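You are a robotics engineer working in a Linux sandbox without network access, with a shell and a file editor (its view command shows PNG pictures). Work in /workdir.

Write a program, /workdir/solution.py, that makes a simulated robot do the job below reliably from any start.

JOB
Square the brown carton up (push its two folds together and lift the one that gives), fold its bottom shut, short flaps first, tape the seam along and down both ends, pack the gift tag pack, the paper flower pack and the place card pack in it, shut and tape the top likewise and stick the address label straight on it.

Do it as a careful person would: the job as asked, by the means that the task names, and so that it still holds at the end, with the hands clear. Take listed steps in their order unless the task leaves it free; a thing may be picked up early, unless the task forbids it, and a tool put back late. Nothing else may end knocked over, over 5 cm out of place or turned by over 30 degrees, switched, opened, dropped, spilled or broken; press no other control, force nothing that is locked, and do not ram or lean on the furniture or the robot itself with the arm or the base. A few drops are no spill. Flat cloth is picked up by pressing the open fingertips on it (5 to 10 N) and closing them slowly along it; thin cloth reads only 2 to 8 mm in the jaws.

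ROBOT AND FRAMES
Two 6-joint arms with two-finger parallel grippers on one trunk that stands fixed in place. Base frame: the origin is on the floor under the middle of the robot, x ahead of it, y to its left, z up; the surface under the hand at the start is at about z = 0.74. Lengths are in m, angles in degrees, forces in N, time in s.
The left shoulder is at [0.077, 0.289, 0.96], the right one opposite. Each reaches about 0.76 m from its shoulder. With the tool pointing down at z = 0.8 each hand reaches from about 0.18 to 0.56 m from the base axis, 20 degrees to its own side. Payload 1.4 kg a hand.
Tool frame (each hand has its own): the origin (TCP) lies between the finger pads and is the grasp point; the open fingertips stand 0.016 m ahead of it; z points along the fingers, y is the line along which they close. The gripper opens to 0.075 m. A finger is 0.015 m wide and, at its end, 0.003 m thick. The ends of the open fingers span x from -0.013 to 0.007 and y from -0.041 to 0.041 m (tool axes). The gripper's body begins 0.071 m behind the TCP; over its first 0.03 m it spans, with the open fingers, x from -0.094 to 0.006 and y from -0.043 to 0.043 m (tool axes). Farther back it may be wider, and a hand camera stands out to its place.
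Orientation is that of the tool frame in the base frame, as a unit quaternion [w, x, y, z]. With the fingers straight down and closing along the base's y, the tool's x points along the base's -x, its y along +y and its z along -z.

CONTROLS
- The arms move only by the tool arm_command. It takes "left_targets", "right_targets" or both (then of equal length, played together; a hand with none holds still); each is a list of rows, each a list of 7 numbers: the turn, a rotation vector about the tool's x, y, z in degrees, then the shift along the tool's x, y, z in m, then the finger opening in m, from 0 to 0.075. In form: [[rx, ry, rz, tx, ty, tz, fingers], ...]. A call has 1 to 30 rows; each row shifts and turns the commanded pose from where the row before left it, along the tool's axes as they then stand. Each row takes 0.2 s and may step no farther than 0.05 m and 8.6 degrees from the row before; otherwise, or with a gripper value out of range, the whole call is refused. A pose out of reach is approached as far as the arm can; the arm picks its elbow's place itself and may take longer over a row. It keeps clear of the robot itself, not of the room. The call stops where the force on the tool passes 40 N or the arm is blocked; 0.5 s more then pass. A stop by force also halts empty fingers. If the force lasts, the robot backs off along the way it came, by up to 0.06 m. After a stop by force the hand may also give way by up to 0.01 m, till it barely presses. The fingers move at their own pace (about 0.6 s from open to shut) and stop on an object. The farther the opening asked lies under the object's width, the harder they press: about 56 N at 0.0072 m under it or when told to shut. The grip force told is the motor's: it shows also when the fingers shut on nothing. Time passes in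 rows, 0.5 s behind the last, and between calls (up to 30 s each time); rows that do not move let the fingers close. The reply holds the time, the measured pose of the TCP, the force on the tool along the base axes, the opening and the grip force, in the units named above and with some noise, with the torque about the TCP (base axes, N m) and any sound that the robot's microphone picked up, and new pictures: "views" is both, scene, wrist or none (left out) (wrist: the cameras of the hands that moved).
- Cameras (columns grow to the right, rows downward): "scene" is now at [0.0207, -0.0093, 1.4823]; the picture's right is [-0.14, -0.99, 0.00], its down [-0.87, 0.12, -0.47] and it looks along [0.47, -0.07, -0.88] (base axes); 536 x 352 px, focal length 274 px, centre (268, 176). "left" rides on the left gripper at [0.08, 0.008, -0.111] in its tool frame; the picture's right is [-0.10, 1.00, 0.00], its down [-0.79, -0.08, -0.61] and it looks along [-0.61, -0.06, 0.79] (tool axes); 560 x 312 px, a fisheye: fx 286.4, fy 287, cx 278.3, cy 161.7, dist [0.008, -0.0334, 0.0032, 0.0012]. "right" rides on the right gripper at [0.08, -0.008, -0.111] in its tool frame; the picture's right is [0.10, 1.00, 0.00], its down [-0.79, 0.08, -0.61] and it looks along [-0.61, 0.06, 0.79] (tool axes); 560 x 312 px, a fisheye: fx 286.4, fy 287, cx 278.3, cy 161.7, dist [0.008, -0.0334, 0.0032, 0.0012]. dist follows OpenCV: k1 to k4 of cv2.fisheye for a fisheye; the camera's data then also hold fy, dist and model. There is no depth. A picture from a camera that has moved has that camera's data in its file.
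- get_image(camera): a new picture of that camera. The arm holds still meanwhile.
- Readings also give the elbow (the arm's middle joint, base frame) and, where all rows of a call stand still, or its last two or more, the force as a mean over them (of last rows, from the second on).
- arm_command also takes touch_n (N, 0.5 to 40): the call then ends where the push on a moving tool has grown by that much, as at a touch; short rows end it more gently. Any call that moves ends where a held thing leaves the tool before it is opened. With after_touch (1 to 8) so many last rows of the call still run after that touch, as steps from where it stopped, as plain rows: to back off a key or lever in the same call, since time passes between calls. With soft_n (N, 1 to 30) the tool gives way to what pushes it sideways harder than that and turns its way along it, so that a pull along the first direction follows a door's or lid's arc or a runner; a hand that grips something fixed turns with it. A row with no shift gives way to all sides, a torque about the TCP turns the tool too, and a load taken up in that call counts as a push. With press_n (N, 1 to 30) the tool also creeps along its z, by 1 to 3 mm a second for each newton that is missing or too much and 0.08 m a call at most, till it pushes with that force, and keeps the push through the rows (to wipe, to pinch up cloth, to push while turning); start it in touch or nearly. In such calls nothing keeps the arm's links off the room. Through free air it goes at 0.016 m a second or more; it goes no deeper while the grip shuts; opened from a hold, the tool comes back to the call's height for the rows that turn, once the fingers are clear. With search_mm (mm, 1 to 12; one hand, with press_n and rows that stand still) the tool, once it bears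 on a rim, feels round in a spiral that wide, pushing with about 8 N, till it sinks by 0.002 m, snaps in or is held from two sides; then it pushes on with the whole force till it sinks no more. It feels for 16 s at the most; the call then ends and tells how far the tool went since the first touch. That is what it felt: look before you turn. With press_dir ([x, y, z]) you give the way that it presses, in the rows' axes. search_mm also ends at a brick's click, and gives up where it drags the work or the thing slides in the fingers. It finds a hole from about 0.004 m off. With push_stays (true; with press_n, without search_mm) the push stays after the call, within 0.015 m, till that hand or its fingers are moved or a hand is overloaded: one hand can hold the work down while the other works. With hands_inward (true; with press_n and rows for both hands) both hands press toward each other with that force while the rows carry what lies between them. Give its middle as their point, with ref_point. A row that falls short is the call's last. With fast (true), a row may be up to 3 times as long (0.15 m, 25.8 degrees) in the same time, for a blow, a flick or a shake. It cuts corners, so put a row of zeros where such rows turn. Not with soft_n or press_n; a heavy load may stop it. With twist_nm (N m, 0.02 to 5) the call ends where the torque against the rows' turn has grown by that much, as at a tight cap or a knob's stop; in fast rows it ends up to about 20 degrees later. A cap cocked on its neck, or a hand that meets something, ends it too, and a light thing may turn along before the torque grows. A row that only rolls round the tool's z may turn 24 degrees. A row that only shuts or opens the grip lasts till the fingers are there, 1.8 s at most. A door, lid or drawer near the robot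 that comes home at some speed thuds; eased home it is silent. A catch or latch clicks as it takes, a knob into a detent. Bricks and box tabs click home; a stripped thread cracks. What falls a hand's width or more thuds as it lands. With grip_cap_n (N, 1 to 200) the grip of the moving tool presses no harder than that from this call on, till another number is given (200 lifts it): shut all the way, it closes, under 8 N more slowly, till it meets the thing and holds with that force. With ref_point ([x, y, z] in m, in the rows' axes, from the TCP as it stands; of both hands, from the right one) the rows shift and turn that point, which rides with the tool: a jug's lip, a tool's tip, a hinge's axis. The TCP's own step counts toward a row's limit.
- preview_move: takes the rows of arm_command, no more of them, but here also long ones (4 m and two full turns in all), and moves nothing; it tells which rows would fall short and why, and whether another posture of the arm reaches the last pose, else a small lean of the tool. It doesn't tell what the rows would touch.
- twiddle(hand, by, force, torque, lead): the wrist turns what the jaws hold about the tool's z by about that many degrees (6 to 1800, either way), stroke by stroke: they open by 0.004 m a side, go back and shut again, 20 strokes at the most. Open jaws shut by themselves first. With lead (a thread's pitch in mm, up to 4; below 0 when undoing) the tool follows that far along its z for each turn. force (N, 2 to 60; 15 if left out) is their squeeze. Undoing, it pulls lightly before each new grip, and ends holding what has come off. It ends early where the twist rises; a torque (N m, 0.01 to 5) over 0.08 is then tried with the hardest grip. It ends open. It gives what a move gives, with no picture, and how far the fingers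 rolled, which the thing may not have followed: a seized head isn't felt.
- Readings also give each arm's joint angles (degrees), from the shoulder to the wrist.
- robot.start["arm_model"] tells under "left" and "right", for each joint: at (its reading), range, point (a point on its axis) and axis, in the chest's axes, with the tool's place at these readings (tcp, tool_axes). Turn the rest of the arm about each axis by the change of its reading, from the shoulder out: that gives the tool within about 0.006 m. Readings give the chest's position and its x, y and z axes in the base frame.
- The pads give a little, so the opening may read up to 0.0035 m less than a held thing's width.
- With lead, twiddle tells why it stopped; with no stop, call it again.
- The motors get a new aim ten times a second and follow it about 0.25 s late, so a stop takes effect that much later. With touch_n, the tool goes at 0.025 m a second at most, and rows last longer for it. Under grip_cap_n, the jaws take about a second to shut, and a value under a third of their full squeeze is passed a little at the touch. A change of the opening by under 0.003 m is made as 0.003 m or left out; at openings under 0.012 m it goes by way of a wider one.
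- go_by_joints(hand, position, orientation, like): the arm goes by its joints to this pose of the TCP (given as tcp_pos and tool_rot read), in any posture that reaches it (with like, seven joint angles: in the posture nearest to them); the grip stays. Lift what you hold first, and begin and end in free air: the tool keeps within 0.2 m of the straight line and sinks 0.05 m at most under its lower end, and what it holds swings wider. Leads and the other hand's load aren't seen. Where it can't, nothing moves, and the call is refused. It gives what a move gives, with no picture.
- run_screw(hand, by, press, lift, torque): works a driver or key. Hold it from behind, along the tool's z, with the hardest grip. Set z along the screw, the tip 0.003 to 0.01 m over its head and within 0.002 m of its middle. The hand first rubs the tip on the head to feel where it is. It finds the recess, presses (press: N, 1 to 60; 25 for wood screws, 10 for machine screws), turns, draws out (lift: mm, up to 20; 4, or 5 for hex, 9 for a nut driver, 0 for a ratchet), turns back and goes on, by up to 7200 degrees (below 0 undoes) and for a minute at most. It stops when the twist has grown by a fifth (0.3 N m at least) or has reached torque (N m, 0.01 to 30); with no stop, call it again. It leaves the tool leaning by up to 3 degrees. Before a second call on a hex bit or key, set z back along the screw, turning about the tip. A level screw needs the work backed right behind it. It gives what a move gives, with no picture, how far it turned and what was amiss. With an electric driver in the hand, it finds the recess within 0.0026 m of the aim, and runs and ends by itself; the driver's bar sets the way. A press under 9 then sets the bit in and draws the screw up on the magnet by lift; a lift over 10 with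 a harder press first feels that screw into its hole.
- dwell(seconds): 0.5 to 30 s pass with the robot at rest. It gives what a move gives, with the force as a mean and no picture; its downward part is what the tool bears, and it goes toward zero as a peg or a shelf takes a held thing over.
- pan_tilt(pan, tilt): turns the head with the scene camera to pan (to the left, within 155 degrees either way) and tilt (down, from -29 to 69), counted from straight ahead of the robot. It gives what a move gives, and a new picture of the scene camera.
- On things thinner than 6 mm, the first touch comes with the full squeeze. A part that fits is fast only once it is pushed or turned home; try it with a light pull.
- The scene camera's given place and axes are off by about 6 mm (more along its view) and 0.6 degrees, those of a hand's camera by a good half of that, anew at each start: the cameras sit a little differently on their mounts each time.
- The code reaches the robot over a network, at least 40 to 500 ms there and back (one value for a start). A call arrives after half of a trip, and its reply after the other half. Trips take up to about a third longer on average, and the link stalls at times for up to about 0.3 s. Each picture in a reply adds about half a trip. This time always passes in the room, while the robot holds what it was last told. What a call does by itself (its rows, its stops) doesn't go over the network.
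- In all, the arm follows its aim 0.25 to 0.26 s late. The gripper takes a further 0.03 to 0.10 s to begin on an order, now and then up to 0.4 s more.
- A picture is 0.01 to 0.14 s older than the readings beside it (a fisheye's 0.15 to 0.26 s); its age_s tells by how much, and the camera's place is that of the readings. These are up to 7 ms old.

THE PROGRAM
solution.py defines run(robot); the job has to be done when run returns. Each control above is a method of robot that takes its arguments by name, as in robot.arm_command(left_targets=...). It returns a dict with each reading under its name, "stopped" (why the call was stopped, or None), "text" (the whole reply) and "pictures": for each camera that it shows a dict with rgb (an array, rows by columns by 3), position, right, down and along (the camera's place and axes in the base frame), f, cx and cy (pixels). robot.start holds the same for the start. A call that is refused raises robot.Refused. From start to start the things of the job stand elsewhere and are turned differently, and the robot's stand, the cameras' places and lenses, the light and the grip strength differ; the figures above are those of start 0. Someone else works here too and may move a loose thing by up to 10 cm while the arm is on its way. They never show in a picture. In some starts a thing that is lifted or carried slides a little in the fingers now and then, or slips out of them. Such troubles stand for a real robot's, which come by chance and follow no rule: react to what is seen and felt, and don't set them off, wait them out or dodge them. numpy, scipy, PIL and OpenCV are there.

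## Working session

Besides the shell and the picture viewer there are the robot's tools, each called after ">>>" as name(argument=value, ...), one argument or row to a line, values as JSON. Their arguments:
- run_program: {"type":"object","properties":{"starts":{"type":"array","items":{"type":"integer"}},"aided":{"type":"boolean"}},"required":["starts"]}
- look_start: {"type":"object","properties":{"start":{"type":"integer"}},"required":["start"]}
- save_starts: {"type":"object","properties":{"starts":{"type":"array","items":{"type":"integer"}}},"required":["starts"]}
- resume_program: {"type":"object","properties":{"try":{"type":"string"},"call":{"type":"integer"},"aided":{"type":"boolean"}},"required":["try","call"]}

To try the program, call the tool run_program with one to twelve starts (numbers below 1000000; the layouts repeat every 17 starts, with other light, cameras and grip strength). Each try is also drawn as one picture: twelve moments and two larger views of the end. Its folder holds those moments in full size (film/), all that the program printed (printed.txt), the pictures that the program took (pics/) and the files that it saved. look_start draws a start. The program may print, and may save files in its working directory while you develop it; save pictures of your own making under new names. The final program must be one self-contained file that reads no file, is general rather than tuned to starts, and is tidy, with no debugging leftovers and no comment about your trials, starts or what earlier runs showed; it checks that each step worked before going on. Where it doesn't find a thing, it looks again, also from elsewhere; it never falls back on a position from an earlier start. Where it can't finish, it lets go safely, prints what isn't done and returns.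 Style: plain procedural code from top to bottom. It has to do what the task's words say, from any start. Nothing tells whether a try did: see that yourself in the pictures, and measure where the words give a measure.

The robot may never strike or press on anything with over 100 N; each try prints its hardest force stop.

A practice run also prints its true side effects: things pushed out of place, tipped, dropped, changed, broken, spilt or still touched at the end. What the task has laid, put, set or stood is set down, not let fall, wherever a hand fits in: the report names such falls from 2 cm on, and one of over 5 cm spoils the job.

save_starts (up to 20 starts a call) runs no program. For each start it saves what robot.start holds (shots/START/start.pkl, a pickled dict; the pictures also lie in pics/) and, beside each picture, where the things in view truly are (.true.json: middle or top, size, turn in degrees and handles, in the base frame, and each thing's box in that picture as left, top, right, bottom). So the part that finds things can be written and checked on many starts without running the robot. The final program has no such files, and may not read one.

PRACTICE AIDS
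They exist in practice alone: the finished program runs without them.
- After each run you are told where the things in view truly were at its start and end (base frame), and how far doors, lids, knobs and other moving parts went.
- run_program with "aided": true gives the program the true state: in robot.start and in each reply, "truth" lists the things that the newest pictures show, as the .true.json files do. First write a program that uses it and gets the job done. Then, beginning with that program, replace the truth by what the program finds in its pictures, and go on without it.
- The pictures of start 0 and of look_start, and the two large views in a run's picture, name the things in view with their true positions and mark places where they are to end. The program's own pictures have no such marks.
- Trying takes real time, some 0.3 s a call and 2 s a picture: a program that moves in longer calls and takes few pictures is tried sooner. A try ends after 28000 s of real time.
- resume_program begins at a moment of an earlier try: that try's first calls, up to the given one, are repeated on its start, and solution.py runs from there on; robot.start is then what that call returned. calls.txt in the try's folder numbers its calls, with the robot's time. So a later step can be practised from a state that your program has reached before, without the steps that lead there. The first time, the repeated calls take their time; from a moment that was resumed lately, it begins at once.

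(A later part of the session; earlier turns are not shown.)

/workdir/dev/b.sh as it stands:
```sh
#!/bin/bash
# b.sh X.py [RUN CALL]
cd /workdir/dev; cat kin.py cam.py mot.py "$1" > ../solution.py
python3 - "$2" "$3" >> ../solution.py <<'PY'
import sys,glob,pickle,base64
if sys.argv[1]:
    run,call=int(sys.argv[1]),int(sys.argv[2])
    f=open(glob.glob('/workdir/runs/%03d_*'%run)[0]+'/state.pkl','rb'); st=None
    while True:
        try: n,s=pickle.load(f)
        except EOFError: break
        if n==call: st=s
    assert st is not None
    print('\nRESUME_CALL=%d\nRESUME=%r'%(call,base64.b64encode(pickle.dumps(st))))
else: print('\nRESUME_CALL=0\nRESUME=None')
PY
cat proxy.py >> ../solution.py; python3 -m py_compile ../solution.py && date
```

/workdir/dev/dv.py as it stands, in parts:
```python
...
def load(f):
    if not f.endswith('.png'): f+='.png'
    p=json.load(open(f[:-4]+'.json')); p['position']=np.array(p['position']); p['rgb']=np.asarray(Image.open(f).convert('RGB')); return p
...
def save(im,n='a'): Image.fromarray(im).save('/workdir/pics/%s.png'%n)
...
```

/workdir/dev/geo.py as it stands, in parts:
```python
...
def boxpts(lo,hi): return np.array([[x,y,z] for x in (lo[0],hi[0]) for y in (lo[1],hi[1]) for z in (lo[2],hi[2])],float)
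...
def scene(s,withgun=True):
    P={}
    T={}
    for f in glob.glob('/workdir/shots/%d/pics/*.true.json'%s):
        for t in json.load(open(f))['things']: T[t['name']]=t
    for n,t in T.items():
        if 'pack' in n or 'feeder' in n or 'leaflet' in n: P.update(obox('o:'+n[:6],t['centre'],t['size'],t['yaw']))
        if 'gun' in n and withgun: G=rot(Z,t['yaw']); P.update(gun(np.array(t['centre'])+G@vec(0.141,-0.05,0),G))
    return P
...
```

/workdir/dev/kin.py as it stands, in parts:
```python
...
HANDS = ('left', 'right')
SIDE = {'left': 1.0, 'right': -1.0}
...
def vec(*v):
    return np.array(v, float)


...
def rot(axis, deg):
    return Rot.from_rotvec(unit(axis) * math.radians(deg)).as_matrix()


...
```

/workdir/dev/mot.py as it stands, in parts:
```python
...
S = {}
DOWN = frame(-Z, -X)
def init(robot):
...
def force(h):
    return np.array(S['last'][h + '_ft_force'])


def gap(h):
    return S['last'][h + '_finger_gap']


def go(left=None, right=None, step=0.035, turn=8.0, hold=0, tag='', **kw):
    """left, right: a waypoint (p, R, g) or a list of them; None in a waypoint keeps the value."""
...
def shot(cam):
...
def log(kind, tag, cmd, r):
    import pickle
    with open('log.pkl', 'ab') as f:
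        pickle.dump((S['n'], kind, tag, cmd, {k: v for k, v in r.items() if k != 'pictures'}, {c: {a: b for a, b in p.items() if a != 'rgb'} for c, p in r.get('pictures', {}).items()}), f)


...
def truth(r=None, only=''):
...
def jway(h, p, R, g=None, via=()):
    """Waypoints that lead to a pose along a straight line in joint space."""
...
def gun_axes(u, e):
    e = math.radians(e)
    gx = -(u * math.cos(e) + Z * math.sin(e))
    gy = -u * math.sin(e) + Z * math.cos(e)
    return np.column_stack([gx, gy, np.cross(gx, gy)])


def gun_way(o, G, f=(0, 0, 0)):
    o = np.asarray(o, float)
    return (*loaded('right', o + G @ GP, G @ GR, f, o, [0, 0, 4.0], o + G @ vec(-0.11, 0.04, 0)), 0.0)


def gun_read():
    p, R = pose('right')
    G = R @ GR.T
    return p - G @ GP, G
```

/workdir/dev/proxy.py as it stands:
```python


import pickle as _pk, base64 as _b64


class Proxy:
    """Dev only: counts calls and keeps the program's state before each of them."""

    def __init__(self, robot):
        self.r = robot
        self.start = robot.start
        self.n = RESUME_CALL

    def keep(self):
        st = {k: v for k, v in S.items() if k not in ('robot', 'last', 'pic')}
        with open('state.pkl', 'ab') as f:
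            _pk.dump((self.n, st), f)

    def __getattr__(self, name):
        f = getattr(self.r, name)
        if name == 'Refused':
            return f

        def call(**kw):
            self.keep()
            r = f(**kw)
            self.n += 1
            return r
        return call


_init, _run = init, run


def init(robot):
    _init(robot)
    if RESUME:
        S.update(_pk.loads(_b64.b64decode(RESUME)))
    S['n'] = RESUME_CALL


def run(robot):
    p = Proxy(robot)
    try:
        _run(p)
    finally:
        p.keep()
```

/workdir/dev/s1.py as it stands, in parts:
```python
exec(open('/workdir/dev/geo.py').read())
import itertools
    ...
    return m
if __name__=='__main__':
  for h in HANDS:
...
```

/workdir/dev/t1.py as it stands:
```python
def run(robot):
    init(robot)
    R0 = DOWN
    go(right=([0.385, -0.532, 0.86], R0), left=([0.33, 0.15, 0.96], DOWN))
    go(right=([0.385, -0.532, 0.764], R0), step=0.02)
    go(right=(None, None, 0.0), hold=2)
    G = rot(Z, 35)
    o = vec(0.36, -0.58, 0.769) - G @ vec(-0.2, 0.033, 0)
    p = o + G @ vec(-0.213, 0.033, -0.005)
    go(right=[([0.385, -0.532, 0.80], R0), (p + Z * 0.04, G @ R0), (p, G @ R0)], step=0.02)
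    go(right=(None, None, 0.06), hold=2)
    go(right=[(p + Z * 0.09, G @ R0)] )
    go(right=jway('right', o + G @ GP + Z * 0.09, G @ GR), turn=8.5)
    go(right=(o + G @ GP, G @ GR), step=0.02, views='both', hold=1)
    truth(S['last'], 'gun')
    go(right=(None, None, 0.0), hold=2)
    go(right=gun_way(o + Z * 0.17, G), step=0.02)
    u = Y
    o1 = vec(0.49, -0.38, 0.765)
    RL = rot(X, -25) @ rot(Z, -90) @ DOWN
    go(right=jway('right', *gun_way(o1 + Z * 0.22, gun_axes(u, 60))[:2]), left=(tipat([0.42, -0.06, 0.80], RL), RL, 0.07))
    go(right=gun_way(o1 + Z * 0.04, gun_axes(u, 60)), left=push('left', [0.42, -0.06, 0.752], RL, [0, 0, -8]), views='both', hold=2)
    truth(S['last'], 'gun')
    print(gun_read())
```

View /workdir/pics/a.png

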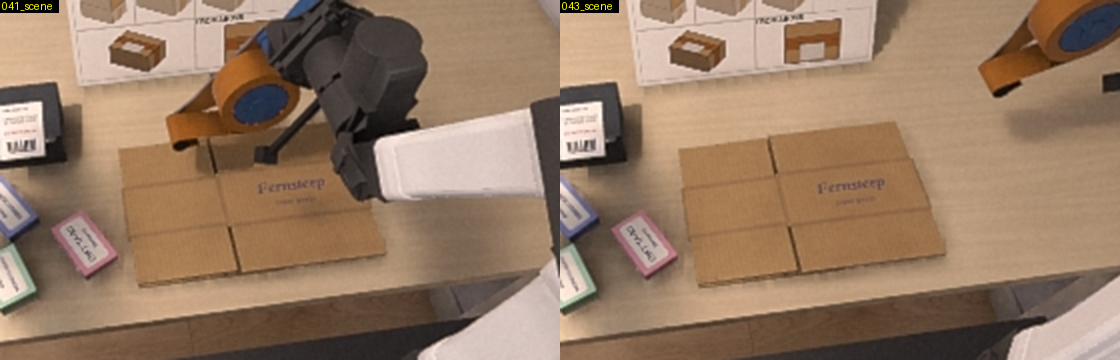

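```bash
cd /workdir; cat > dev/t4.py <<'EOF'
def rep(tag):
    o, G = gun_read()
    print('   ', tag, 'roller', o.round(3), 'e', round(math.degrees(math.atan2(-G[2, 0], -G[1, 0]))), 'F', force('right'), S['last']['right_ft_torque'], gap('right'))


def run(robot):
    init(robot); S['quiet'] = 1
    u = Y
    def at(x, y, z, e, f, lev=-3):
        return gun_way([x, y, z], rot(Y, lev) @ gun_axes(u, e), f)
    go(right=[at(0.47, -0.27, 0.86, 70, [0, 0, 0]), at(0.44, -0.27, 0.79, 70, [0, 0, 0])], step=0.03)
    go(right=at(0.44, -0.27, 0.772, 70, [0, 0, -18]), step=0.01, hold=4)
    rep('press')
    shot('scene'); truth(only='tape')
    go(right=at(0.44, -0.20, 0.772, 70, [0, 2, -18]), step=0.005)
    rep('drag')
    go(right=at(0.44, -0.10, 0.772, 40, [0, 2, -18]), step=0.008)
    rep('drag')
    go(right=at(0.44, -0.08, 0.80, 50, [0, 2, 0]), step=0.008)
    rep('lift')
    go(right=at(0.46, -0.05, 0.86, 100, [0, 2, 0]), step=0.02)
    rep('lift')
    shot('scene')
    truth(only='tape')
EOF
dev/b.sh t4.py 18 32; tail -2 runs/018_start0/calls.txt
```

```text
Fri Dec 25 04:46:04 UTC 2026
31 63.9 s arm_command
32 64.0 s get_image
```

>>> resume_program(
  try="runs/018_start0",
  call=32,
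  aided=true,
)

```text
start 0: the program ran to its end; ended at 86 s after 8 calls; force stops 0; side effects: order gun is still touched; picture: runs/019_start0/film.png
truly, at the start (base frame, m): brown carton middle [0.417, -0.15, 0.742], turned -90.0 degrees; gift tag pack middle [0.37, 0.026, 0.752], turned 28.0 degrees; brown carton inside top [0.377, -0.15, 0.818], turned -90.0 degrees; paper flower pack middle [0.328, 0.137, 0.757], turned -158.0 degrees; place card pack middle [0.443, 0.137, 0.755], turned -147.0 degrees; address label middle [0.544, 0.1, 0.815], turned -90.0 degrees; brown carton front bottom flap middle [0.333, -0.15, 0.742], turned to 0.0 degrees (shut 90.0, open 0.0); brown carton left bottom flap middle [0.337, -0.115, 0.748], turned to 0.0 degrees (shut 90.0, open 0.0); brown carton back bottom flap middle [0.333, -0.3, 0.751], turned to 0.0 degrees (shut 90.0, open 0.0); brown carton left wall middle [0.417, -0.115, 0.748], turned to 2.0 degrees (shut 90.0, open 0.0); brown carton back wall middle [0.417, -0.3, 0.751], turned to 178.0 degrees (shut 90.0, open 0.0); brown carton front top flap middle [0.501, -0.15, 0.742], turned to 0.0 degrees (shut 90.0, open 0.0); brown carton left top flap middle [0.497, -0.115, 0.748], turned to 0.0 degrees (shut 90.0, open 0.0); brown carton back top flap middle [0.501, -0.3, 0.751], turned to 0.0 degrees (shut 90.0, open 0.0); label feeder middle [0.577, 0.1, 0.777], turned -90.0 degrees; blue tape gun middle [0.457, -0.515, 0.769], turned 0.0 degrees
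truly, at the end (base frame, m): brown carton middle [0.418, -0.15, 0.742], turned -90.0 degrees; gift tag pack middle [0.37, 0.026, 0.752], turned 28.0 degrees; brown carton inside top [0.378, -0.15, 0.818], turned -90.0 degrees; paper flower pack middle [0.328, 0.137, 0.757], turned -158.0 degrees; place card pack middle [0.443, 0.137, 0.755], turned -147.0 degrees; address label middle [0.544, 0.1, 0.815], turned -90.0 degrees; blue tape gun middle [0.463, -0.121, 0.984], turned 91.0 degrees; brown carton left top flap middle [0.498, -0.115, 0.748], turned to 0.0 degrees (shut 90.0, open 0.0); brown carton left wall middle [0.418, -0.115, 0.748], turned to 2.0 degrees (shut 90.0, open 0.0); brown carton front top flap middle [0.502, -0.15, 0.742], turned to 0.1 degrees (shut 90.0, open 0.0); label feeder middle [0.577, 0.1, 0.777], turned -90.0 degrees; brown carton left bottom flap middle [0.338, -0.115, 0.748], turned to 0.0 degrees (shut 90.0, open 0.0); brown carton front bottom flap middle [0.334, -0.15, 0.742], turned to -0.0 degrees (shut 90.0, open 0.0); brown carton back top flap middle [0.501, -0.3, 0.751], turned to 0.3 degrees (shut 90.0, open 0.0); brown carton back wall middle [0.417, -0.3, 0.751], turned to 178.0 degrees (shut 90.0, open 0.0); brown carton back bottom flap middle [0.333, -0.3, 0.751], turned to 0.0 degrees (shut 90.0, open 0.0)
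truly, parts that move: brown carton front bottom flap turns from 90 (shut) to 0 (open) degrees: 0 at the start, 0 to 0 on the way, -0 at the end; brown carton left bottom flap turns from 90 (shut) to 0 (open) degrees: 0 at the start, 0 to 0 on the way, 0 at the end; brown carton back bottom flap turns from 90 (shut) to 0 (open) degrees: 0 at the start, 0 to 0 on the way, 0 at the end; brown carton left wall turns from 90 (shut) to 0 (open) degrees: 2 at the start, 2 to 2 on the way, 2 at the end; brown carton back wall turns from 90 (shut) to 0 (open) degrees: 178 at the start, 178 to 178 on the way, 178 at the end; brown carton front top flap turns from 90 (shut) to 0 (open) degrees: 0 at the start, 0 to 0.1 on the way, 0.1 at the end; brown carton left top flap turns from 90 (shut) to 0 (open) degrees: 0 at the start, 0 to 0 on the way, 0 at the end; brown carton back top flap turns from 90 (shut) to 0 (open) degrees: 0 at the start, 0 to 0.5 on the way, 0.3 at the end
    press roller [ 0.435 -0.278  0.766] e 69 F [-1.8  1.1 16.5] [-0.42, 0.34, -0.1] 0.0219
#35 pic scene
     T: blue tape gun [0.444, -0.274, 0.914] y-92 t89
    drag roller [ 0.434 -0.219  0.768] e 67 F [-1.1 -3.8 15.6] [-1.14, 0.14, -0.06] 0.0219
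    drag roller [ 0.439 -0.092  0.758] e 44 F [-1.8 -3.4 10.6] [-1.42, 0.09, -0.07] 0.0222
    lift roller [ 0.445 -0.064  0.795] e 54 F [-0.3  0.5 -5.4] [0.29, -0.04, 0.04] 0.0219
    lift roller [ 0.462 -0.034  0.871] e 103 F [ 1.4  0.4 -7.3] [0.03, -0.07, -0.02] 0.0219
#40 pic scene
     T: blue tape gun [0.463, -0.121, 0.984] y91 t90
```

```bash
cd /workdir; python3 dev/v.py last 2 2 s-2:@150,70,430,250 
```

```text
/workdir/runs/019_start0 3 (1120, 360)
```

View /workdir/pics/a.png

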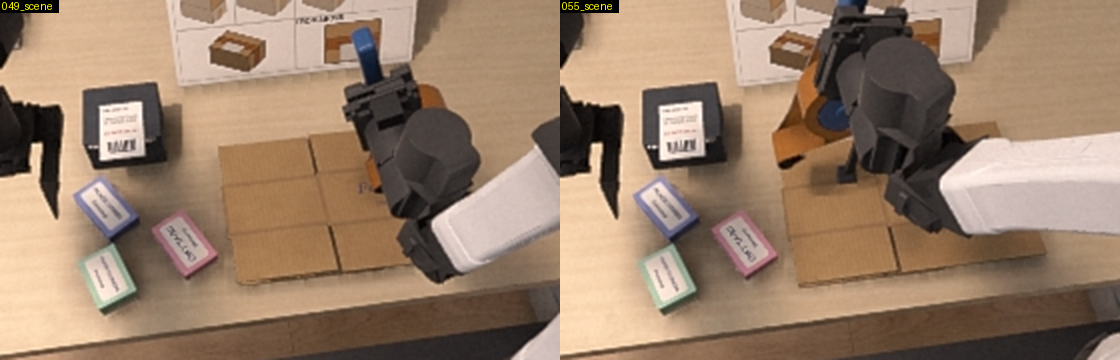

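```bash
cd /workdir; python3 dev/v.py last 2 5 s-1@215,120,345,200 f-1@258,140,408,230
```

```text
/workdir/runs/019_start0 3 (1500, 450)
```

View /workdir/pics/a.png

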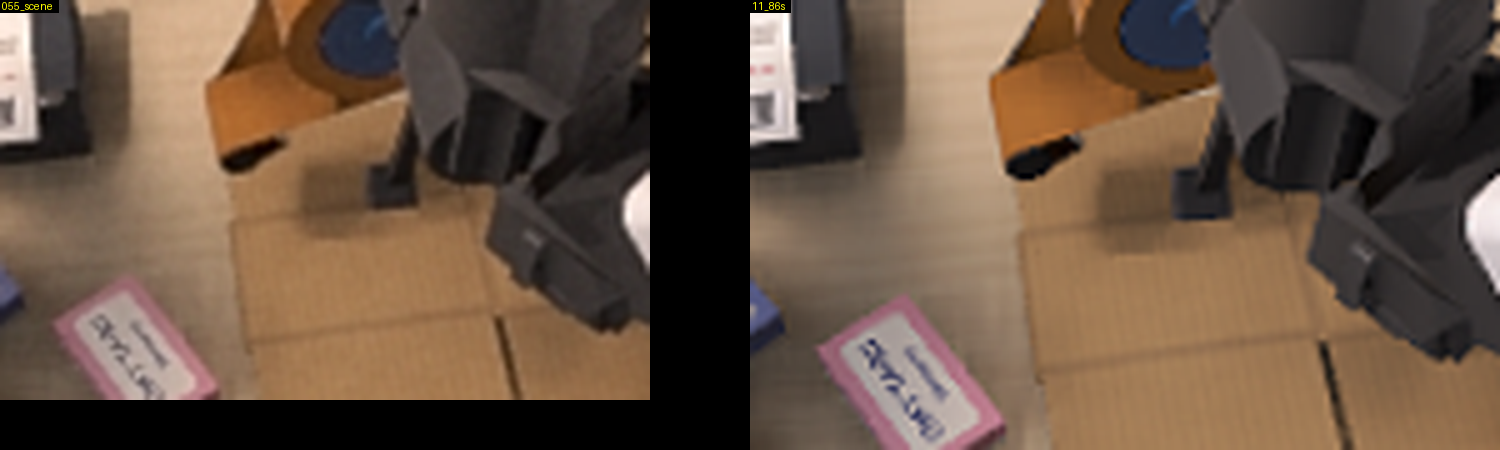

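```bash
cd /workdir; cat > dev/t5.py <<'EOF'
def rep(tag):
    o, G = gun_read()
    print('   ', tag, 'roller', o.round(3), 'e', round(math.degrees(math.atan2(-G[2, 0], -G[1, 0]))), 'F', force('right'), S['last']['right_ft_torque'], gap('right'))


def run(robot):
    init(robot); S['quiet'] = 1
    u = Y
    def at(x, y, z, e, f, lev=-3):
        return gun_way([x, y, z], rot(Y, lev) @ gun_axes(u, e), f)
    go(right=[at(0.44, -0.10, 0.79, 95, [0, 0, 0])], step=0.03)
    go(right=at(0.44, -0.10, 0.770, 95, [0, 0, -12]), step=0.01, hold=8)
    rep('press')
    go(right=at(0.44, -0.13, 0.770, 60, [0, 0, -12]), step=0.005)
    go(right=at(0.44, -0.17, 0.770, 60, [0, -3, -12]), step=0.005)
    rep('back')
    go(right=[at(0.44, -0.17, 0.82, 60, [0, 0, 0]), at(0.58, -0.38, 0.82, 30, [0, 0, 0]), at(0.58, -0.38, 0.78, 30, [0, 0, 0])], step=0.02)
    rep('air')
    go(right=at(0.58, -0.38, 0.76, 25, [0, 0, -10]), step=0.01, hold=5)
    rep('press')
    go(right=at(0.58, -0.30, 0.76, 25, [0, 2, -10]), step=0.006)
    rep('drag')
    go(right=at(0.58, -0.28, 0.80, 40, [0, 2, 0]), step=0.01)
    go(right=at(0.52, -0.45, 0.90, 100, [0, 0, 0]), step=0.03)
    rep('lift')
    shot('scene')
    truth(only='tape')
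EOF
dev/b.sh t5.py 19 40; tail -1 runs/019_start0/calls.txt
```

```text
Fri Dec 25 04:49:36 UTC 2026
40 85.8 s get_image
```

>>> resume_program(
  try="runs/019_start0",
  call=40,
  aided=true,
)

```text
start 0: the program ran to its end; ended at 116 s after 10 calls; force stops 0; side effects: order gun is still touched; picture: runs/020_start0/film.png
truly, at the start (base frame, m): brown carton middle [0.417, -0.15, 0.742], turned -90.0 degrees; gift tag pack middle [0.37, 0.026, 0.752], turned 28.0 degrees; brown carton inside top [0.377, -0.15, 0.818], turned -90.0 degrees; paper flower pack middle [0.328, 0.137, 0.757], turned -158.0 degrees; place card pack middle [0.443, 0.137, 0.755], turned -147.0 degrees; address label middle [0.544, 0.1, 0.815], turned -90.0 degrees; brown carton front bottom flap middle [0.333, -0.15, 0.742], turned to 0.0 degrees (shut 90.0, open 0.0); brown carton left bottom flap middle [0.337, -0.115, 0.748], turned to 0.0 degrees (shut 90.0, open 0.0); brown carton back bottom flap middle [0.333, -0.3, 0.751], turned to 0.0 degrees (shut 90.0, open 0.0); brown carton left wall middle [0.417, -0.115, 0.748], turned to 2.0 degrees (shut 90.0, open 0.0); brown carton back wall middle [0.417, -0.3, 0.751], turned to 178.0 degrees (shut 90.0, open 0.0); brown carton front top flap middle [0.501, -0.15, 0.742], turned to 0.0 degrees (shut 90.0, open 0.0); brown carton left top flap middle [0.497, -0.115, 0.748], turned to 0.0 degrees (shut 90.0, open 0.0); brown carton back top flap middle [0.501, -0.3, 0.751], turned to 0.0 degrees (shut 90.0, open 0.0); label feeder middle [0.577, 0.1, 0.777], turned -90.0 degrees; blue tape gun middle [0.457, -0.515, 0.769], turned 0.0 degrees
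truly, at the end (base frame, m): brown carton middle [0.418, -0.15, 0.742], turned -90.0 degrees; gift tag pack middle [0.37, 0.026, 0.752], turned 28.0 degrees; brown carton inside top [0.378, -0.15, 0.818], turned -90.0 degrees; paper flower pack middle [0.328, 0.137, 0.757], turned -158.0 degrees; place card pack middle [0.443, 0.137, 0.755], turned -147.0 degrees; address label middle [0.544, 0.1, 0.815], turned -90.0 degrees; blue tape gun middle [0.522, -0.523, 1.009], turned 88.0 degrees; label feeder middle [0.577, 0.1, 0.777], turned -90.0 degrees; brown carton left bottom flap middle [0.338, -0.115, 0.748], turned to 0.0 degrees (shut 90.0, open 0.0); brown carton left wall middle [0.418, -0.115, 0.748], turned to 2.0 degrees (shut 90.0, open 0.0); brown carton back top flap middle [0.501, -0.3, 0.751], turned to 0.3 degrees (shut 90.0, open 0.0); brown carton left top flap middle [0.498, -0.115, 0.748], turned to 0.0 degrees (shut 90.0, open 0.0); brown carton front bottom flap middle [0.334, -0.15, 0.742], turned to 0.0 degrees (shut 90.0, open 0.0); brown carton back wall middle [0.417, -0.3, 0.751], turned to 178.0 degrees (shut 90.0, open 0.0); brown carton front top flap middle [0.502, -0.15, 0.742], turned to 0.1 degrees (shut 90.0, open 0.0); brown carton back bottom flap middle [0.333, -0.3, 0.751], turned to 0.0 degrees (shut 90.0, open 0.0)
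truly, parts that move: brown carton front bottom flap turns from 90 (shut) to 0 (open) degrees: 0 at the start, 0 to 0 on the way, 0 at the end; brown carton left bottom flap turns from 90 (shut) to 0 (open) degrees: 0 at the start, 0 to 0 on the way, 0 at the end; brown carton back bottom flap turns from 90 (shut) to 0 (open) degrees: 0 at the start, 0 to 0 on the way, 0 at the end; brown carton left wall turns from 90 (shut) to 0 (open) degrees: 2 at the start, 2 to 2 on the way, 2 at the end; brown carton back wall turns from 90 (shut) to 0 (open) degrees: 178 at the start, 178 to 178 on the way, 178 at the end; brown carton front top flap turns from 90 (shut) to 0 (open) degrees: 0 at the start, 0 to 0.1 on the way, 0.1 at the end; brown carton left top flap turns from 90 (shut) to 0 (open) degrees: 0 at the start, 0 to 0 on the way, 0 at the end; brown carton back top flap turns from 90 (shut) to 0 (open) degrees: 0 at the start, 0 to 0.5 on the way, 0.3 at the end
    press roller [ 0.437 -0.099  0.768] e 96 F [-0.5 -1.4 10.6] [0.6, 0.2, 0.07] 0.0219
    back roller [ 0.428 -0.201  0.768] e 54 F [0.3 2.6 5.7] [-0.59, 0.0, -0.04] 0.0219
   !! reach right -7.0 [ 17.  44. 128. -89. 107. -63.]
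    air roller [ 0.579 -0.383  0.777] e 31 F [-2.6 -0.9 -2.1] [0.27, 0.03, 0.01] 0.0219
   !! reach right -6.9 [ 18.  45. 128. -89. 108. -63.]
    press roller [ 0.582 -0.385  0.763] e 24 F [-0.8 -0.8  6.9] [-1.28, -0.08, -0.08] 0.0219
   !! reach right -4.1 [ 20.  53. 125. -86. 110. -59.]
    drag roller [ 0.58  -0.304  0.76 ] e 24 F [-1.4 -2.6  5.7] [-1.37, -0.08, -0.03] 0.0219
   !! reach right -0.2 [ 30.  54. 117. -82. 118. -58.]
    lift roller [ 0.522 -0.455  0.901] e 99 F [-3.1  2.4 -5.6] [-0.08, -0.07, -0.04] 0.0219
#50 pic scene
     T: blue tape gun [0.522, -0.523, 1.009] y88 t90
```

```bash
cd /workdir; python3 dev/v.py last 2 2.5 s-1:@200,70,480,250 
```

```text
/workdir/runs/020_start0 2 (700, 450)
```

View /workdir/pics/a.png

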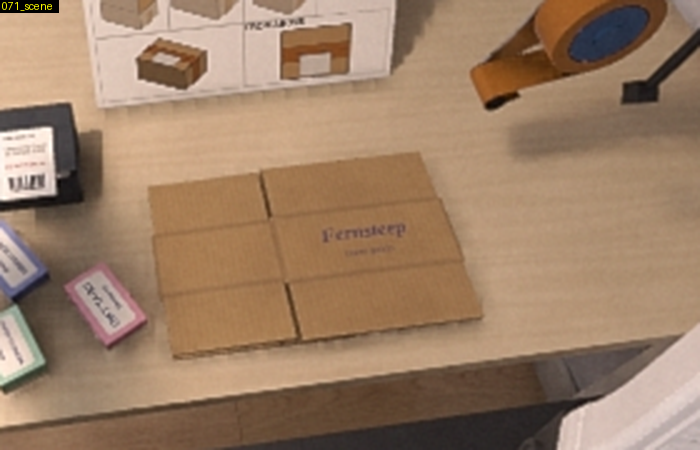

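```bash
cd /workdir
cat > dev/lay.py <<'EOF'
exec(open('/workdir/dev/geo.py').read())
def things(s):
    T={}
    for f in glob.glob('/workdir/shots/%d/pics/*.true.json'%s):
        for t in json.load(open(f))['things']: T[t['name']]=t
    return T
if __name__=='__main__':
  ims=[]
  for s in range(17):
    T=things(s); im=np.full((190,300,3),255,np.uint8); k=250
    def px(p): return (int((0.38-p[1])*k),int((0.92-p[0])*k))
    def poly(v,c): cv2.fillConvexPoly(im,cv2.convexHull(np.array([px(p) for p in v])),c)
    for y in np.arange(-0.8,0.4,0.1): cv2.line(im,px((0.2,y)),px((0.9,y)),(225,225,225) if abs(y)>0.01 else (150,150,150))
    for x in np.arange(0.2,0.9,0.1): cv2.line(im,px((x,-0.8)),px((x,0.4)),(225,225,225))
    cv2.line(im,px((0.27,-0.8)),px((0.27,0.4)),(0,0,0))
    c=T['brown carton']; R=rot(Z,c['yaw']); poly(boxpts((-0.11,-0.121,0),(0.26,0.121,0))@R.T+c['centre'],(210,170,110))
    for n,v in scene(s).items(): poly(v,(90,120,230) if n[0]=='g' else (60,60,60) if 'label' in n else (200,200,200) if 'carton' in n else (220,80,120))
    cv2.putText(im,str(s),(2,14),0,0.5,(0,0,0)); ims.append(im)
    g=T.get('blue tape gun',{}); print(s,c['centre'][:2],c['yaw'],g.get('centre',[0,0])[:2],g.get('yaw'),T.get('label feeder',{}).get('centre'),T.get('carton leaflet',{}).get('centre'))
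  ims+= [np.zeros_like(im)]*3
  save(np.vstack([np.hstack(ims[i*5:i*5+5]) for i in range(4)]))
EOF
python3 dev/lay.py
```

```text
0 [0.417, -0.15] -90.0 [0.457, -0.515] 0.0 [0.577, 0.1, 0.777] None
1 [0.417, -0.05] -90.0 [0, 0] None [0.577, 0.2, 0.777] None
2 [0.396, -0.132] -94.0 [0.397, -0.48] 3.0 [0.557, 0.095, 0.777] None
3 [0.323, -0.203] -59.0 [0.49, -0.538] 11.0 [0.531, 0.129, 0.777] None
4 [0.441, -0.18] -88.0 [0.491, -0.518] -2.0 [0.596, 0.109, 0.777] NoneTraceback (most recent call last):
  File "/workdir/dev/lay.py", line 16, in <module>
    c=T['brown carton']; R=rot(Z,c['yaw']); poly(boxpts((-0.11,-0.121,0),(0.26,0.121,0))@R.T+c['centre'],(210,170,110))
      ~^^^^^^^^^^^^^^^^
KeyError: 'brown carton'
```

View /workdir/pics/a.png

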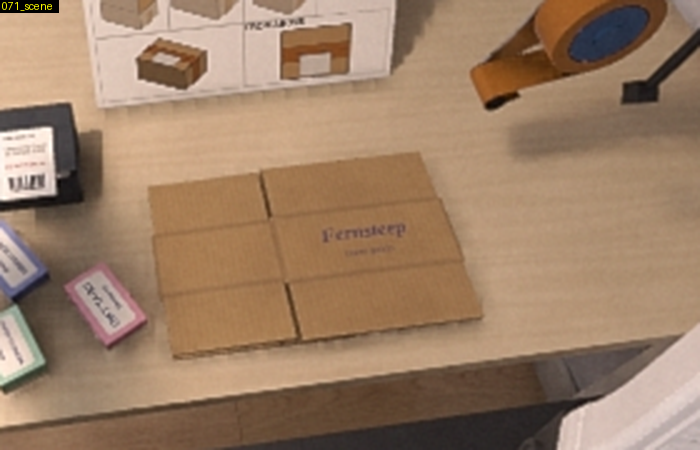

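```bash
cd /workdir; cat > dev/sv.py <<'EOF'
def run(robot):
    init(robot); S['quiet'] = 1
    W = {h: jway(h, vec(0.15, SIDE[h] * 0.56, 1.0), rot(Z, SIDE[h] * 70) @ DOWN) for h in HANDS}
    go(**W, turn=8.5, step=0.045)
    r = robot.pan_tilt(pan=-20, tilt=58)
    log('pic', 'scene', None, r)
EOF
dev/b.sh sv.py
```

```text
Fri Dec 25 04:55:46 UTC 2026
```

>>> run_program(
  starts=[1,5,6,7,8,9],
  aided=true,
)

```text
start 1: the program ran to its end; ended at 6 s after 2 calls; force stops 0; side effects: none; picture: runs/021_start1/film.png
truly, at the start (base frame, m): brown carton middle [0.417, -0.05, 0.742], turned -90.0 degrees; gift tag pack middle [0.326, 0.119, 0.752], turned 93.0 degrees; brown carton inside top [0.377, -0.05, 0.818], turned -90.0 degrees; paper flower pack middle [0.307, 0.288, 0.757], turned 103.0 degrees; place card pack middle [0.431, 0.183, 0.755], turned -134.0 degrees; address label middle [0.544, 0.2, 0.815], turned -90.0 degrees; brown carton left bottom flap middle [0.337, -0.015, 0.748], turned to 0.0 degrees (shut 90.0, open 0.0); brown carton front bottom flap middle [0.333, -0.05, 0.742], turned to 0.0 degrees (shut 90.0, open 0.0); brown carton left wall middle [0.417, -0.015, 0.748], turned to 2.0 degrees (shut 90.0, open 0.0); brown carton back bottom flap middle [0.333, -0.2, 0.751], turned to 0.0 degrees (shut 90.0, open 0.0); brown carton back wall middle [0.417, -0.2, 0.751], turned to 178.0 degrees (shut 90.0, open 0.0); brown carton left top flap middle [0.497, -0.015, 0.748], turned to 0.0 degrees (shut 90.0, open 0.0); brown carton front top flap middle [0.501, -0.05, 0.742], turned to 0.0 degrees (shut 90.0, open 0.0); label feeder middle [0.577, 0.2, 0.777], turned -90.0 degrees; brown carton back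 top flap middle [0.501, -0.2, 0.751], turned to 0.0 degrees (shut 90.0, open 0.0)
truly, at the end (base frame, m): brown carton middle [0.417, -0.05, 0.742], turned -90.0 degrees; gift tag pack middle [0.326, 0.119, 0.752], turned 93.0 degrees; brown carton inside top [0.377, -0.05, 0.818], turned -90.0 degrees; paper flower pack middle [0.307, 0.288, 0.757], turned 103.0 degrees; place card pack middle [0.431, 0.183, 0.755], turned -134.0 degrees; address label middle [0.544, 0.2, 0.815], turned -90.0 degrees; blue tape gun middle [0.457, -0.414, 0.769], turned 0.0 degrees
truly, parts that move: brown carton left bottom flap turns from 90 (shut) to 0 (open) degrees: 0 at the start, 0 to 0 on the way, 0 at the end; brown carton front bottom flap turns from 90 (shut) to 0 (open) degrees: 0 at the start, 0 to 0 on the way, 0 at the end; brown carton left wall turns from 90 (shut) to 0 (open) degrees: 2 at the start, 2 to 2 on the way, 2 at the end; brown carton back bottom flap turns from 90 (shut) to 0 (open) degrees: 0 at the start, 0 to 0 on the way, 0 at the end; brown carton back wall turns from 90 (shut) to 0 (open) degrees: 178 at the start, 178 to 178 on the way, 178 at the end; brown carton left top flap turns from 90 (shut) to 0 (open) degrees: 0 at the start, 0 to 0 on the way, 0 at the end; brown carton front top flap turns from 90 (shut) to 0 (open) degrees: 0 at the start, 0 to 0 on the way, 0 at the end; brown carton back top flap turns from 90 (shut) to 0 (open) degrees: 0 at the start, 0 to 0 on the way, 0 at the end

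start 5: the program ran to its end; ended at 6 s after 2 calls; force stops 0; side effects: none; picture: runs/021_start5/film.png
truly, at the start (base frame, m): gift tag pack middle [0.342, 0.095, 0.752], turned 160.0 degrees; brown carton inside top [0.417, -0.123, 0.818], turned -90.0 degrees; paper flower pack middle [0.344, 0.216, 0.757], turned -131.0 degrees; place card pack middle [0.457, 0.116, 0.755], turned 68.0 degrees; address label middle [0.575, 0.132, 0.815], turned -57.0 degrees; brown carton back bottom flap middle [0.373, -0.273, 0.751], turned to 0.0 degrees (shut 90.0, open 0.0); brown carton front bottom flap middle [0.373, -0.124, 0.742], turned to 0.0 degrees (shut 90.0, open 0.0); brown carton left bottom flap middle [0.376, -0.088, 0.748], turned to 0.0 degrees (shut 90.0, open 0.0); brown carton back wall middle [0.457, -0.273, 0.751], turned to 178.0 degrees (shut 90.0, open 0.0); brown carton left wall middle [0.456, -0.088, 0.748], turned to 2.0 degrees (shut 90.0, open 0.0); brown carton back top flap middle [0.54, -0.273, 0.751], turned to 0.0 degrees (shut 90.0, open 0.0); brown carton front top flap middle [0.54, -0.123, 0.742], turned to 0.0 degrees (shut 90.0, open 0.0); brown carton left top flap middle [0.536, -0.088, 0.748], turned to 0.0 degrees (shut 90.0, open 0.0); label feeder middle [0.603, 0.15, 0.777], turned -57.0 degrees; blue tape gun middle [0.439, -0.541, 0.769], turned -2.0 degrees; carton leaflet middle [0.778, -0.216, 0.873], turned -89.0 degrees
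truly, at the end (base frame, m): gift tag pack middle [0.342, 0.095, 0.752], turned 160.0 degrees; brown carton inside top [0.417, -0.123, 0.818], turned -90.0 degrees; paper flower pack middle [0.344, 0.216, 0.757], turned -131.0 degrees; place card pack middle [0.457, 0.116, 0.755], turned 68.0 degrees; address label middle [0.575, 0.132, 0.815], turned -57.0 degrees; blue tape gun middle [0.439, -0.541, 0.769], turned -2.0 degrees; brown carton right bottom flap middle [0.377, -0.309, 0.744], turned to -0.0 degrees (shut 90.0, open 0.0); brown carton back bottom flap middle [0.373, -0.273, 0.751], turned to 0.0 degrees (shut 90.0, open 0.0)
truly, parts that move: brown carton back bottom flap turns from 90 (shut) to 0 (open) degrees: 0 at the start, 0 to 0 on the way, 0 at the end; brown carton front bottom flap turns from 90 (shut) to 0 (open) degrees: 0 at the start, 0 to 0 on the way, 0 at the end; brown carton left bottom flap turns from 90 (shut) to 0 (open) degrees: 0 at the start, 0 to 0 on the way, 0 at the end; brown carton back wall turns from 90 (shut) to 0 (open) degrees: 178 at the start, 178 to 178 on the way, 178 at the end; brown carton left wall turns from 90 (shut) to 0 (open) degrees: 2 at the start, 2 to 2 on the way, 2 at the end; brown carton back top flap turns from 90 (shut) to 0 (open) degrees: 0 at the start, 0 to 0 on the way, 0 at the end; brown carton front top flap turns from 90 (shut) to 0 (open) degrees: 0 at the start, 0 to 0 on the way, 0 at the end; brown carton left top flap turns from 90 (shut) to 0 (open) degrees: 0 at the start, 0 to 0 on the way, 0 at the end

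start 6: the program ran to its end; ended at 6 s after 2 calls; force stops 0; side effects: none; picture: runs/021_start6/film.png
truly, at the start (base frame, m): brown carton middle [0.433, -0.206, 0.742], turned -85.0 degrees; gift tag pack middle [0.306, -0.029, 0.752], turned -80.0 degrees; brown carton inside top [0.394, -0.209, 0.818], turned -85.0 degrees; paper flower pack middle [0.355, 0.135, 0.757], turned 76.0 degrees; place card pack middle [0.464, 0.098, 0.755], turned 61.0 degrees; address label middle [0.577, 0.051, 0.815], turned -83.0 degrees; brown carton front bottom flap middle [0.35, -0.214, 0.742], turned to 0.0 degrees (shut 90.0, open 0.0); brown carton left bottom flap middle [0.35, -0.178, 0.748], turned to 0.0 degrees (shut 90.0, open 0.0); brown carton back bottom flap middle [0.364, -0.363, 0.751], turned to 0.0 degrees (shut 90.0, open 0.0); brown carton left wall middle [0.43, -0.171, 0.748], turned to 2.0 degrees (shut 90.0, open 0.0); brown carton back wall middle [0.447, -0.355, 0.751], turned to 178.0 degrees (shut 90.0, open 0.0); brown carton left top flap middle [0.51, -0.163, 0.748], turned to 0.0 degrees (shut 90.0, open 0.0); brown carton front top flap middle [0.517, -0.198, 0.742], turned to 0.0 degrees (shut 90.0, open 0.0); brown carton back top flap middle [0.531, -0.347, 0.751], turned to 0.0 degrees (shut 90.0, open 0.0); blue tape gun middle [0.504, -0.569, 0.769], turned 4.0 degrees
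truly, at the end (base frame, m): brown carton middle [0.433, -0.206, 0.742], turned -85.0 degrees; gift tag pack middle [0.306, -0.029, 0.752], turned -80.0 degrees; brown carton inside top [0.394, -0.209, 0.818], turned -85.0 degrees; paper flower pack middle [0.355, 0.135, 0.757], turned 76.0 degrees; place card pack middle [0.464, 0.098, 0.755], turned 61.0 degrees; address label middle [0.577, 0.051, 0.815], turned -83.0 degrees; brown carton right bottom flap middle [0.371, -0.397, 0.744], turned to -0.0 degrees (shut 90.0, open 0.0); brown carton back bottom flap middle [0.364, -0.363, 0.751], turned to 0.0 degrees (shut 90.0, open 0.0); brown carton back wall middle [0.447, -0.355, 0.751], turned to 178.0 degrees (shut 90.0, open 0.0); blue tape gun middle [0.504, -0.569, 0.769], turned 4.0 degrees
truly, parts that move: brown carton front bottom flap turns from 90 (shut) to 0 (open) degrees: 0 at the start, 0 to 0 on the way, 0 at the end; brown carton left bottom flap turns from 90 (shut) to 0 (open) degrees: 0 at the start, 0 to 0 on the way, 0 at the end; brown carton back bottom flap turns from 90 (shut) to 0 (open) degrees: 0 at the start, 0 to 0 on the way, 0 at the end; brown carton left wall turns from 90 (shut) to 0 (open) degrees: 2 at the start, 2 to 2 on the way, 2 at the end; brown carton back wall turns from 90 (shut) to 0 (open) degrees: 178 at the start, 178 to 178 on the way, 178 at the end; brown carton left top flap turns from 90 (shut) to 0 (open) degrees: 0 at the start, 0 to 0 on the way, 0 at the end; brown carton front top flap turns from 90 (shut) to 0 (open) degrees: 0 at the start, 0 to 0 on the way, 0 at the end; brown carton back top flap turns from 90 (shut) to 0 (open) degrees: 0 at the start, 0 to 0 on the way, 0 at the end

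start 7: the program ran to its end; ended at 6 s after 2 calls; force stops 0; side effects: none; picture: runs/021_start7/film.png
truly, at the start (base frame, m): brown carton middle [0.471, -0.185, 0.742], turned -90.0 degrees; gift tag pack middle [0.335, -0.015, 0.752], turned 26.0 degrees; brown carton inside top [0.432, -0.185, 0.818], turned -90.0 degrees; paper flower pack middle [0.336, 0.154, 0.757], turned -107.0 degrees; place card pack middle [0.436, 0.04, 0.755], turned 97.0 degrees; address label middle [0.563, 0.067, 0.815], turned -79.0 degrees; brown carton front bottom flap middle [0.388, -0.186, 0.742], turned to 0.0 degrees (shut 90.0, open 0.0); brown carton left bottom flap middle [0.391, -0.15, 0.748], turned to 0.0 degrees (shut 90.0, open 0.0); brown carton back bottom flap middle [0.389, -0.335, 0.751], turned to 0.0 degrees (shut 90.0, open 0.0); brown carton left wall middle [0.471, -0.15, 0.748], turned to 2.0 degrees (shut 90.0, open 0.0); brown carton back wall middle [0.473, -0.335, 0.751], turned to 178.0 degrees (shut 90.0, open 0.0); brown carton left top flap middle [0.551, -0.149, 0.748], turned to 0.0 degrees (shut 90.0, open 0.0); brown carton front top flap middle [0.555, -0.184, 0.742], turned to 0.0 degrees (shut 90.0, open 0.0); brown carton back top flap middle [0.557, -0.334, 0.751], turned to 0.0 degrees (shut 90.0, open 0.0)
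truly, at the end (base frame, m): brown carton middle [0.471, -0.185, 0.742], turned -90.0 degrees; gift tag pack middle [0.335, -0.015, 0.752], turned 26.0 degrees; brown carton inside top [0.432, -0.185, 0.818], turned -90.0 degrees; paper flower pack middle [0.336, 0.154, 0.757], turned -107.0 degrees; place card pack middle [0.436, 0.04, 0.755], turned 97.0 degrees; address label middle [0.563, 0.067, 0.815], turned -79.0 degrees; brown carton right bottom flap middle [0.393, -0.371, 0.744], turned to -0.0 degrees (shut 90.0, open 0.0); brown carton back bottom flap middle [0.389, -0.335, 0.751], turned to 0.0 degrees (shut 90.0, open 0.0); blue tape gun middle [0.498, -0.571, 0.769], turned 3.0 degrees
truly, parts that move: brown carton front bottom flap turns from 90 (shut) to 0 (open) degrees: 0 at the start, 0 to 0 on the way, 0 at the end; brown carton left bottom flap turns from 90 (shut) to 0 (open) degrees: 0 at the start, 0 to 0 on the way, 0 at the end; brown carton back bottom flap turns from 90 (shut) to 0 (open) degrees: 0 at the start, 0 to 0 on the way, 0 at the end; brown carton left wall turns from 90 (shut) to 0 (open) degrees: 2 at the start, 2 to 2 on the way, 2 at the end; brown carton back wall turns from 90 (shut) to 0 (open) degrees: 178 at the start, 178 to 178 on the way, 178 at the end; brown carton left top flap turns from 90 (shut) to 0 (open) degrees: 0 at the start, 0 to 0 on the way, 0 at the end; brown carton front top flap turns from 90 (shut) to 0 (open) degrees: 0 at the start, 0 to 0 on the way, 0 at the end; brown carton back top flap turns from 90 (shut) to 0 (open) degrees: 0 at the start, 0 to 0 on the way, 0 at the end

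start 8: the program ran to its end; ended at 5 s after 2 calls; force stops 0; side effects: none; picture: runs/021_start8/film.png
truly, at the start (base frame, m): brown carton middle [0.303, -0.14, 0.742], turned -86.0 degrees; gift tag pack middle [0.221, 0.04, 0.752], turned -95.0 degrees; brown carton inside top [0.263, -0.142, 0.818], turned -86.0 degrees; paper flower pack middle [0.212, 0.163, 0.757], turned -102.0 degrees; place card pack middle [0.328, 0.085, 0.755], turned 113.0 degrees; address label middle [0.483, 0.095, 0.815], turned -79.0 degrees; label feeder middle [0.516, 0.102, 0.777], turned -79.0 degrees; brown carton left wall middle [0.3, -0.104, 0.748], turned to 2.0 degrees (shut 90.0, open 0.0); brown carton front bottom flap middle [0.219, -0.145, 0.742], turned to 0.0 degrees (shut 90.0, open 0.0); brown carton back wall middle [0.312, -0.289, 0.751], turned to 178.0 degrees (shut 90.0, open 0.0); brown carton left bottom flap middle [0.221, -0.11, 0.748], turned to 0.0 degrees (shut 90.0, open 0.0); brown carton back bottom flap middle [0.228, -0.294, 0.751], turned to 0.0 degrees (shut 90.0, open 0.0); brown carton front top flap middle [0.386, -0.134, 0.742], turned to 0.0 degrees (shut 90.0, open 0.0); brown carton left top flap middle [0.38, -0.099, 0.748], turned to 0.0 degrees (shut 90.0, open 0.0); brown carton back top flap middle [0.396, -0.284, 0.751], turned to 0.0 degrees (shut 90.0, open 0.0); blue tape gun middle [0.364, -0.493, 0.769], turned -4.0 degrees
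truly, at the end (base frame, m): brown carton middle [0.303, -0.14, 0.742], turned -86.0 degrees; gift tag pack middle [0.221, 0.04, 0.752], turned -95.0 degrees; brown carton inside top [0.263, -0.142, 0.818], turned -86.0 degrees; paper flower pack middle [0.212, 0.163, 0.757], turned -102.0 degrees; place card pack middle [0.328, 0.085, 0.755], turned 113.0 degrees; address label middle [0.483, 0.095, 0.815], turned -79.0 degrees; blue tape gun middle [0.364, -0.493, 0.769], turned -4.0 degrees; brown carton right bottom flap middle [0.234, -0.329, 0.744], turned to -0.0 degrees (shut 90.0, open 0.0); brown carton back bottom flap middle [0.228, -0.294, 0.751], turned to 0.0 degrees (shut 90.0, open 0.0); brown carton right wall middle [0.314, -0.324, 0.744], turned to 2.0 degrees (shut 90.0, open 0.0); brown carton back wall middle [0.312, -0.289, 0.751], turned to 178.0 degrees (shut 90.0, open 0.0); brown carton right top flap middle [0.394, -0.319, 0.744], turned to -0.0 degrees (shut 90.0, open 0.0); brown carton back top flap middle [0.396, -0.284, 0.751], turned to 0.0 degrees (shut 90.0, open 0.0)
truly, parts that move: brown carton left wall turns from 90 (shut) to 0 (open) degrees: 2 at the start, 2 to 2 on the way, 2 at the end; brown carton front bottom flap turns from 90 (shut) to 0 (open) degrees: 0 at the start, 0 to 0 on the way, 0 at the end; brown carton back wall turns from 90 (shut) to 0 (open) degrees: 178 at the start, 178 to 178 on the way, 178 at the end; brown carton left bottom flap turns from 90 (shut) to 0 (open) degrees: 0 at the start, 0 to 0 on the way, 0 at the end; brown carton back bottom flap turns from 90 (shut) to 0 (open) degrees: 0 at the start, 0 to 0 on the way, 0 at the end; brown carton front top flap turns from 90 (shut)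 to 0 (open) degrees: 0 at the start, 0 to 0 on the way, 0 at the end; brown carton left top flap turns from 90 (shut) to 0 (open) degrees: 0 at the start, 0 to 0 on the way, 0 at the end; brown carton back top flap turns from 90 (shut) to 0 (open) degrees: 0 at the start, 0 to 0 on the way, 0 at the end
   !! reach right -4.5 [17.  4. 91. 85. 90. 22.]

start 9: the program ran to its end; ended at 7 s after 2 calls; force stops 0; side effects: none; picture: runs/021_start9/film.png
truly, at the start (base frame, m): brown carton middle [0.499, -0.193, 0.742], turned -118.0 degrees; gift tag pack middle [0.366, -0.004, 0.752], turned -171.0 degrees; brown carton inside top [0.464, -0.175, 0.818], turned -118.0 degrees; paper flower pack middle [0.404, 0.136, 0.757], turned -117.0 degrees; place card pack middle [0.512, 0.03, 0.755], turned -94.0 degrees; address label middle [0.621, 0.046, 0.815], turned -59.0 degrees; brown carton back bottom flap middle [0.355, -0.287, 0.751], turned to 0.0 degrees (shut 90.0, open 0.0); brown carton front bottom flap middle [0.425, -0.154, 0.742], turned to 0.0 degrees (shut 90.0, open 0.0); brown carton right bottom flap middle [0.342, -0.32, 0.744], turned to -0.0 degrees (shut 90.0, open 0.0); brown carton left bottom flap middle [0.445, -0.125, 0.748], turned to 0.0 degrees (shut 90.0, open 0.0); brown carton back wall middle [0.429, -0.326, 0.751], turned to 178.0 degrees (shut 90.0, open 0.0); brown carton left wall middle [0.515, -0.162, 0.748], turned to 2.0 degrees (shut 90.0, open 0.0); brown carton back top flap middle [0.503, -0.365, 0.751], turned to 0.0 degrees (shut 90.0, open 0.0); brown carton front top flap middle [0.573, -0.232, 0.742], turned to 0.0 degrees (shut 90.0, open 0.0); brown carton left top flap middle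 [0.586, -0.199, 0.748], turned to 0.0 degrees (shut 90.0, open 0.0)
truly, at the end (base frame, m): brown carton middle [0.499, -0.193, 0.742], turned -118.0 degrees; gift tag pack middle [0.366, -0.004, 0.752], turned -171.0 degrees; brown carton inside top [0.464, -0.175, 0.818], turned -118.0 degrees; paper flower pack middle [0.404, 0.136, 0.757], turned -117.0 degrees; place card pack middle [0.512, 0.03, 0.755], turned -94.0 degrees; address label middle [0.621, 0.046, 0.815], turned -59.0 degrees; brown carton right bottom flap middle [0.342, -0.32, 0.744], turned to -0.0 degrees (shut 90.0, open 0.0); brown carton right wall middle [0.413, -0.357, 0.744], turned to 2.0 degrees (shut 90.0, open 0.0); brown carton back bottom flap middle [0.355, -0.287, 0.751], turned to 0.0 degrees (shut 90.0, open 0.0); brown carton back wall middle [0.429, -0.326, 0.751], turned to 178.0 degrees (shut 90.0, open 0.0)
truly, parts that move: brown carton back bottom flap turns from 90 (shut) to 0 (open) degrees: 0 at the start, 0 to 0 on the way, 0 at the end; brown carton front bottom flap turns from 90 (shut) to 0 (open) degrees: 0 at the start, 0 to 0 on the way, 0 at the end; brown carton right bottom flap turns from 90 (shut) to 0 (open) degrees: -0 at the start, -0 to -0 on the way, -0 at the end; brown carton left bottom flap turns from 90 (shut) to 0 (open) degrees: 0 at the start, 0 to 0 on the way, 0 at the end; brown carton back wall turns from 90 (shut) to 0 (open) degrees: 178 at the start, 178 to 178 on the way, 178 at the end; brown carton left wall turns from 90 (shut) to 0 (open) degrees: 2 at the start, 2 to 2 on the way, 2 at the end; brown carton back top flap turns from 90 (shut) to 0 (open) degrees: 0 at the start, 0 to 0 on the way, 0 at the end; brown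 carton front top flap turns from 90 (shut) to 0 (open) degrees: 0 at the start, 0 to 0 on the way, 0 at the end
```

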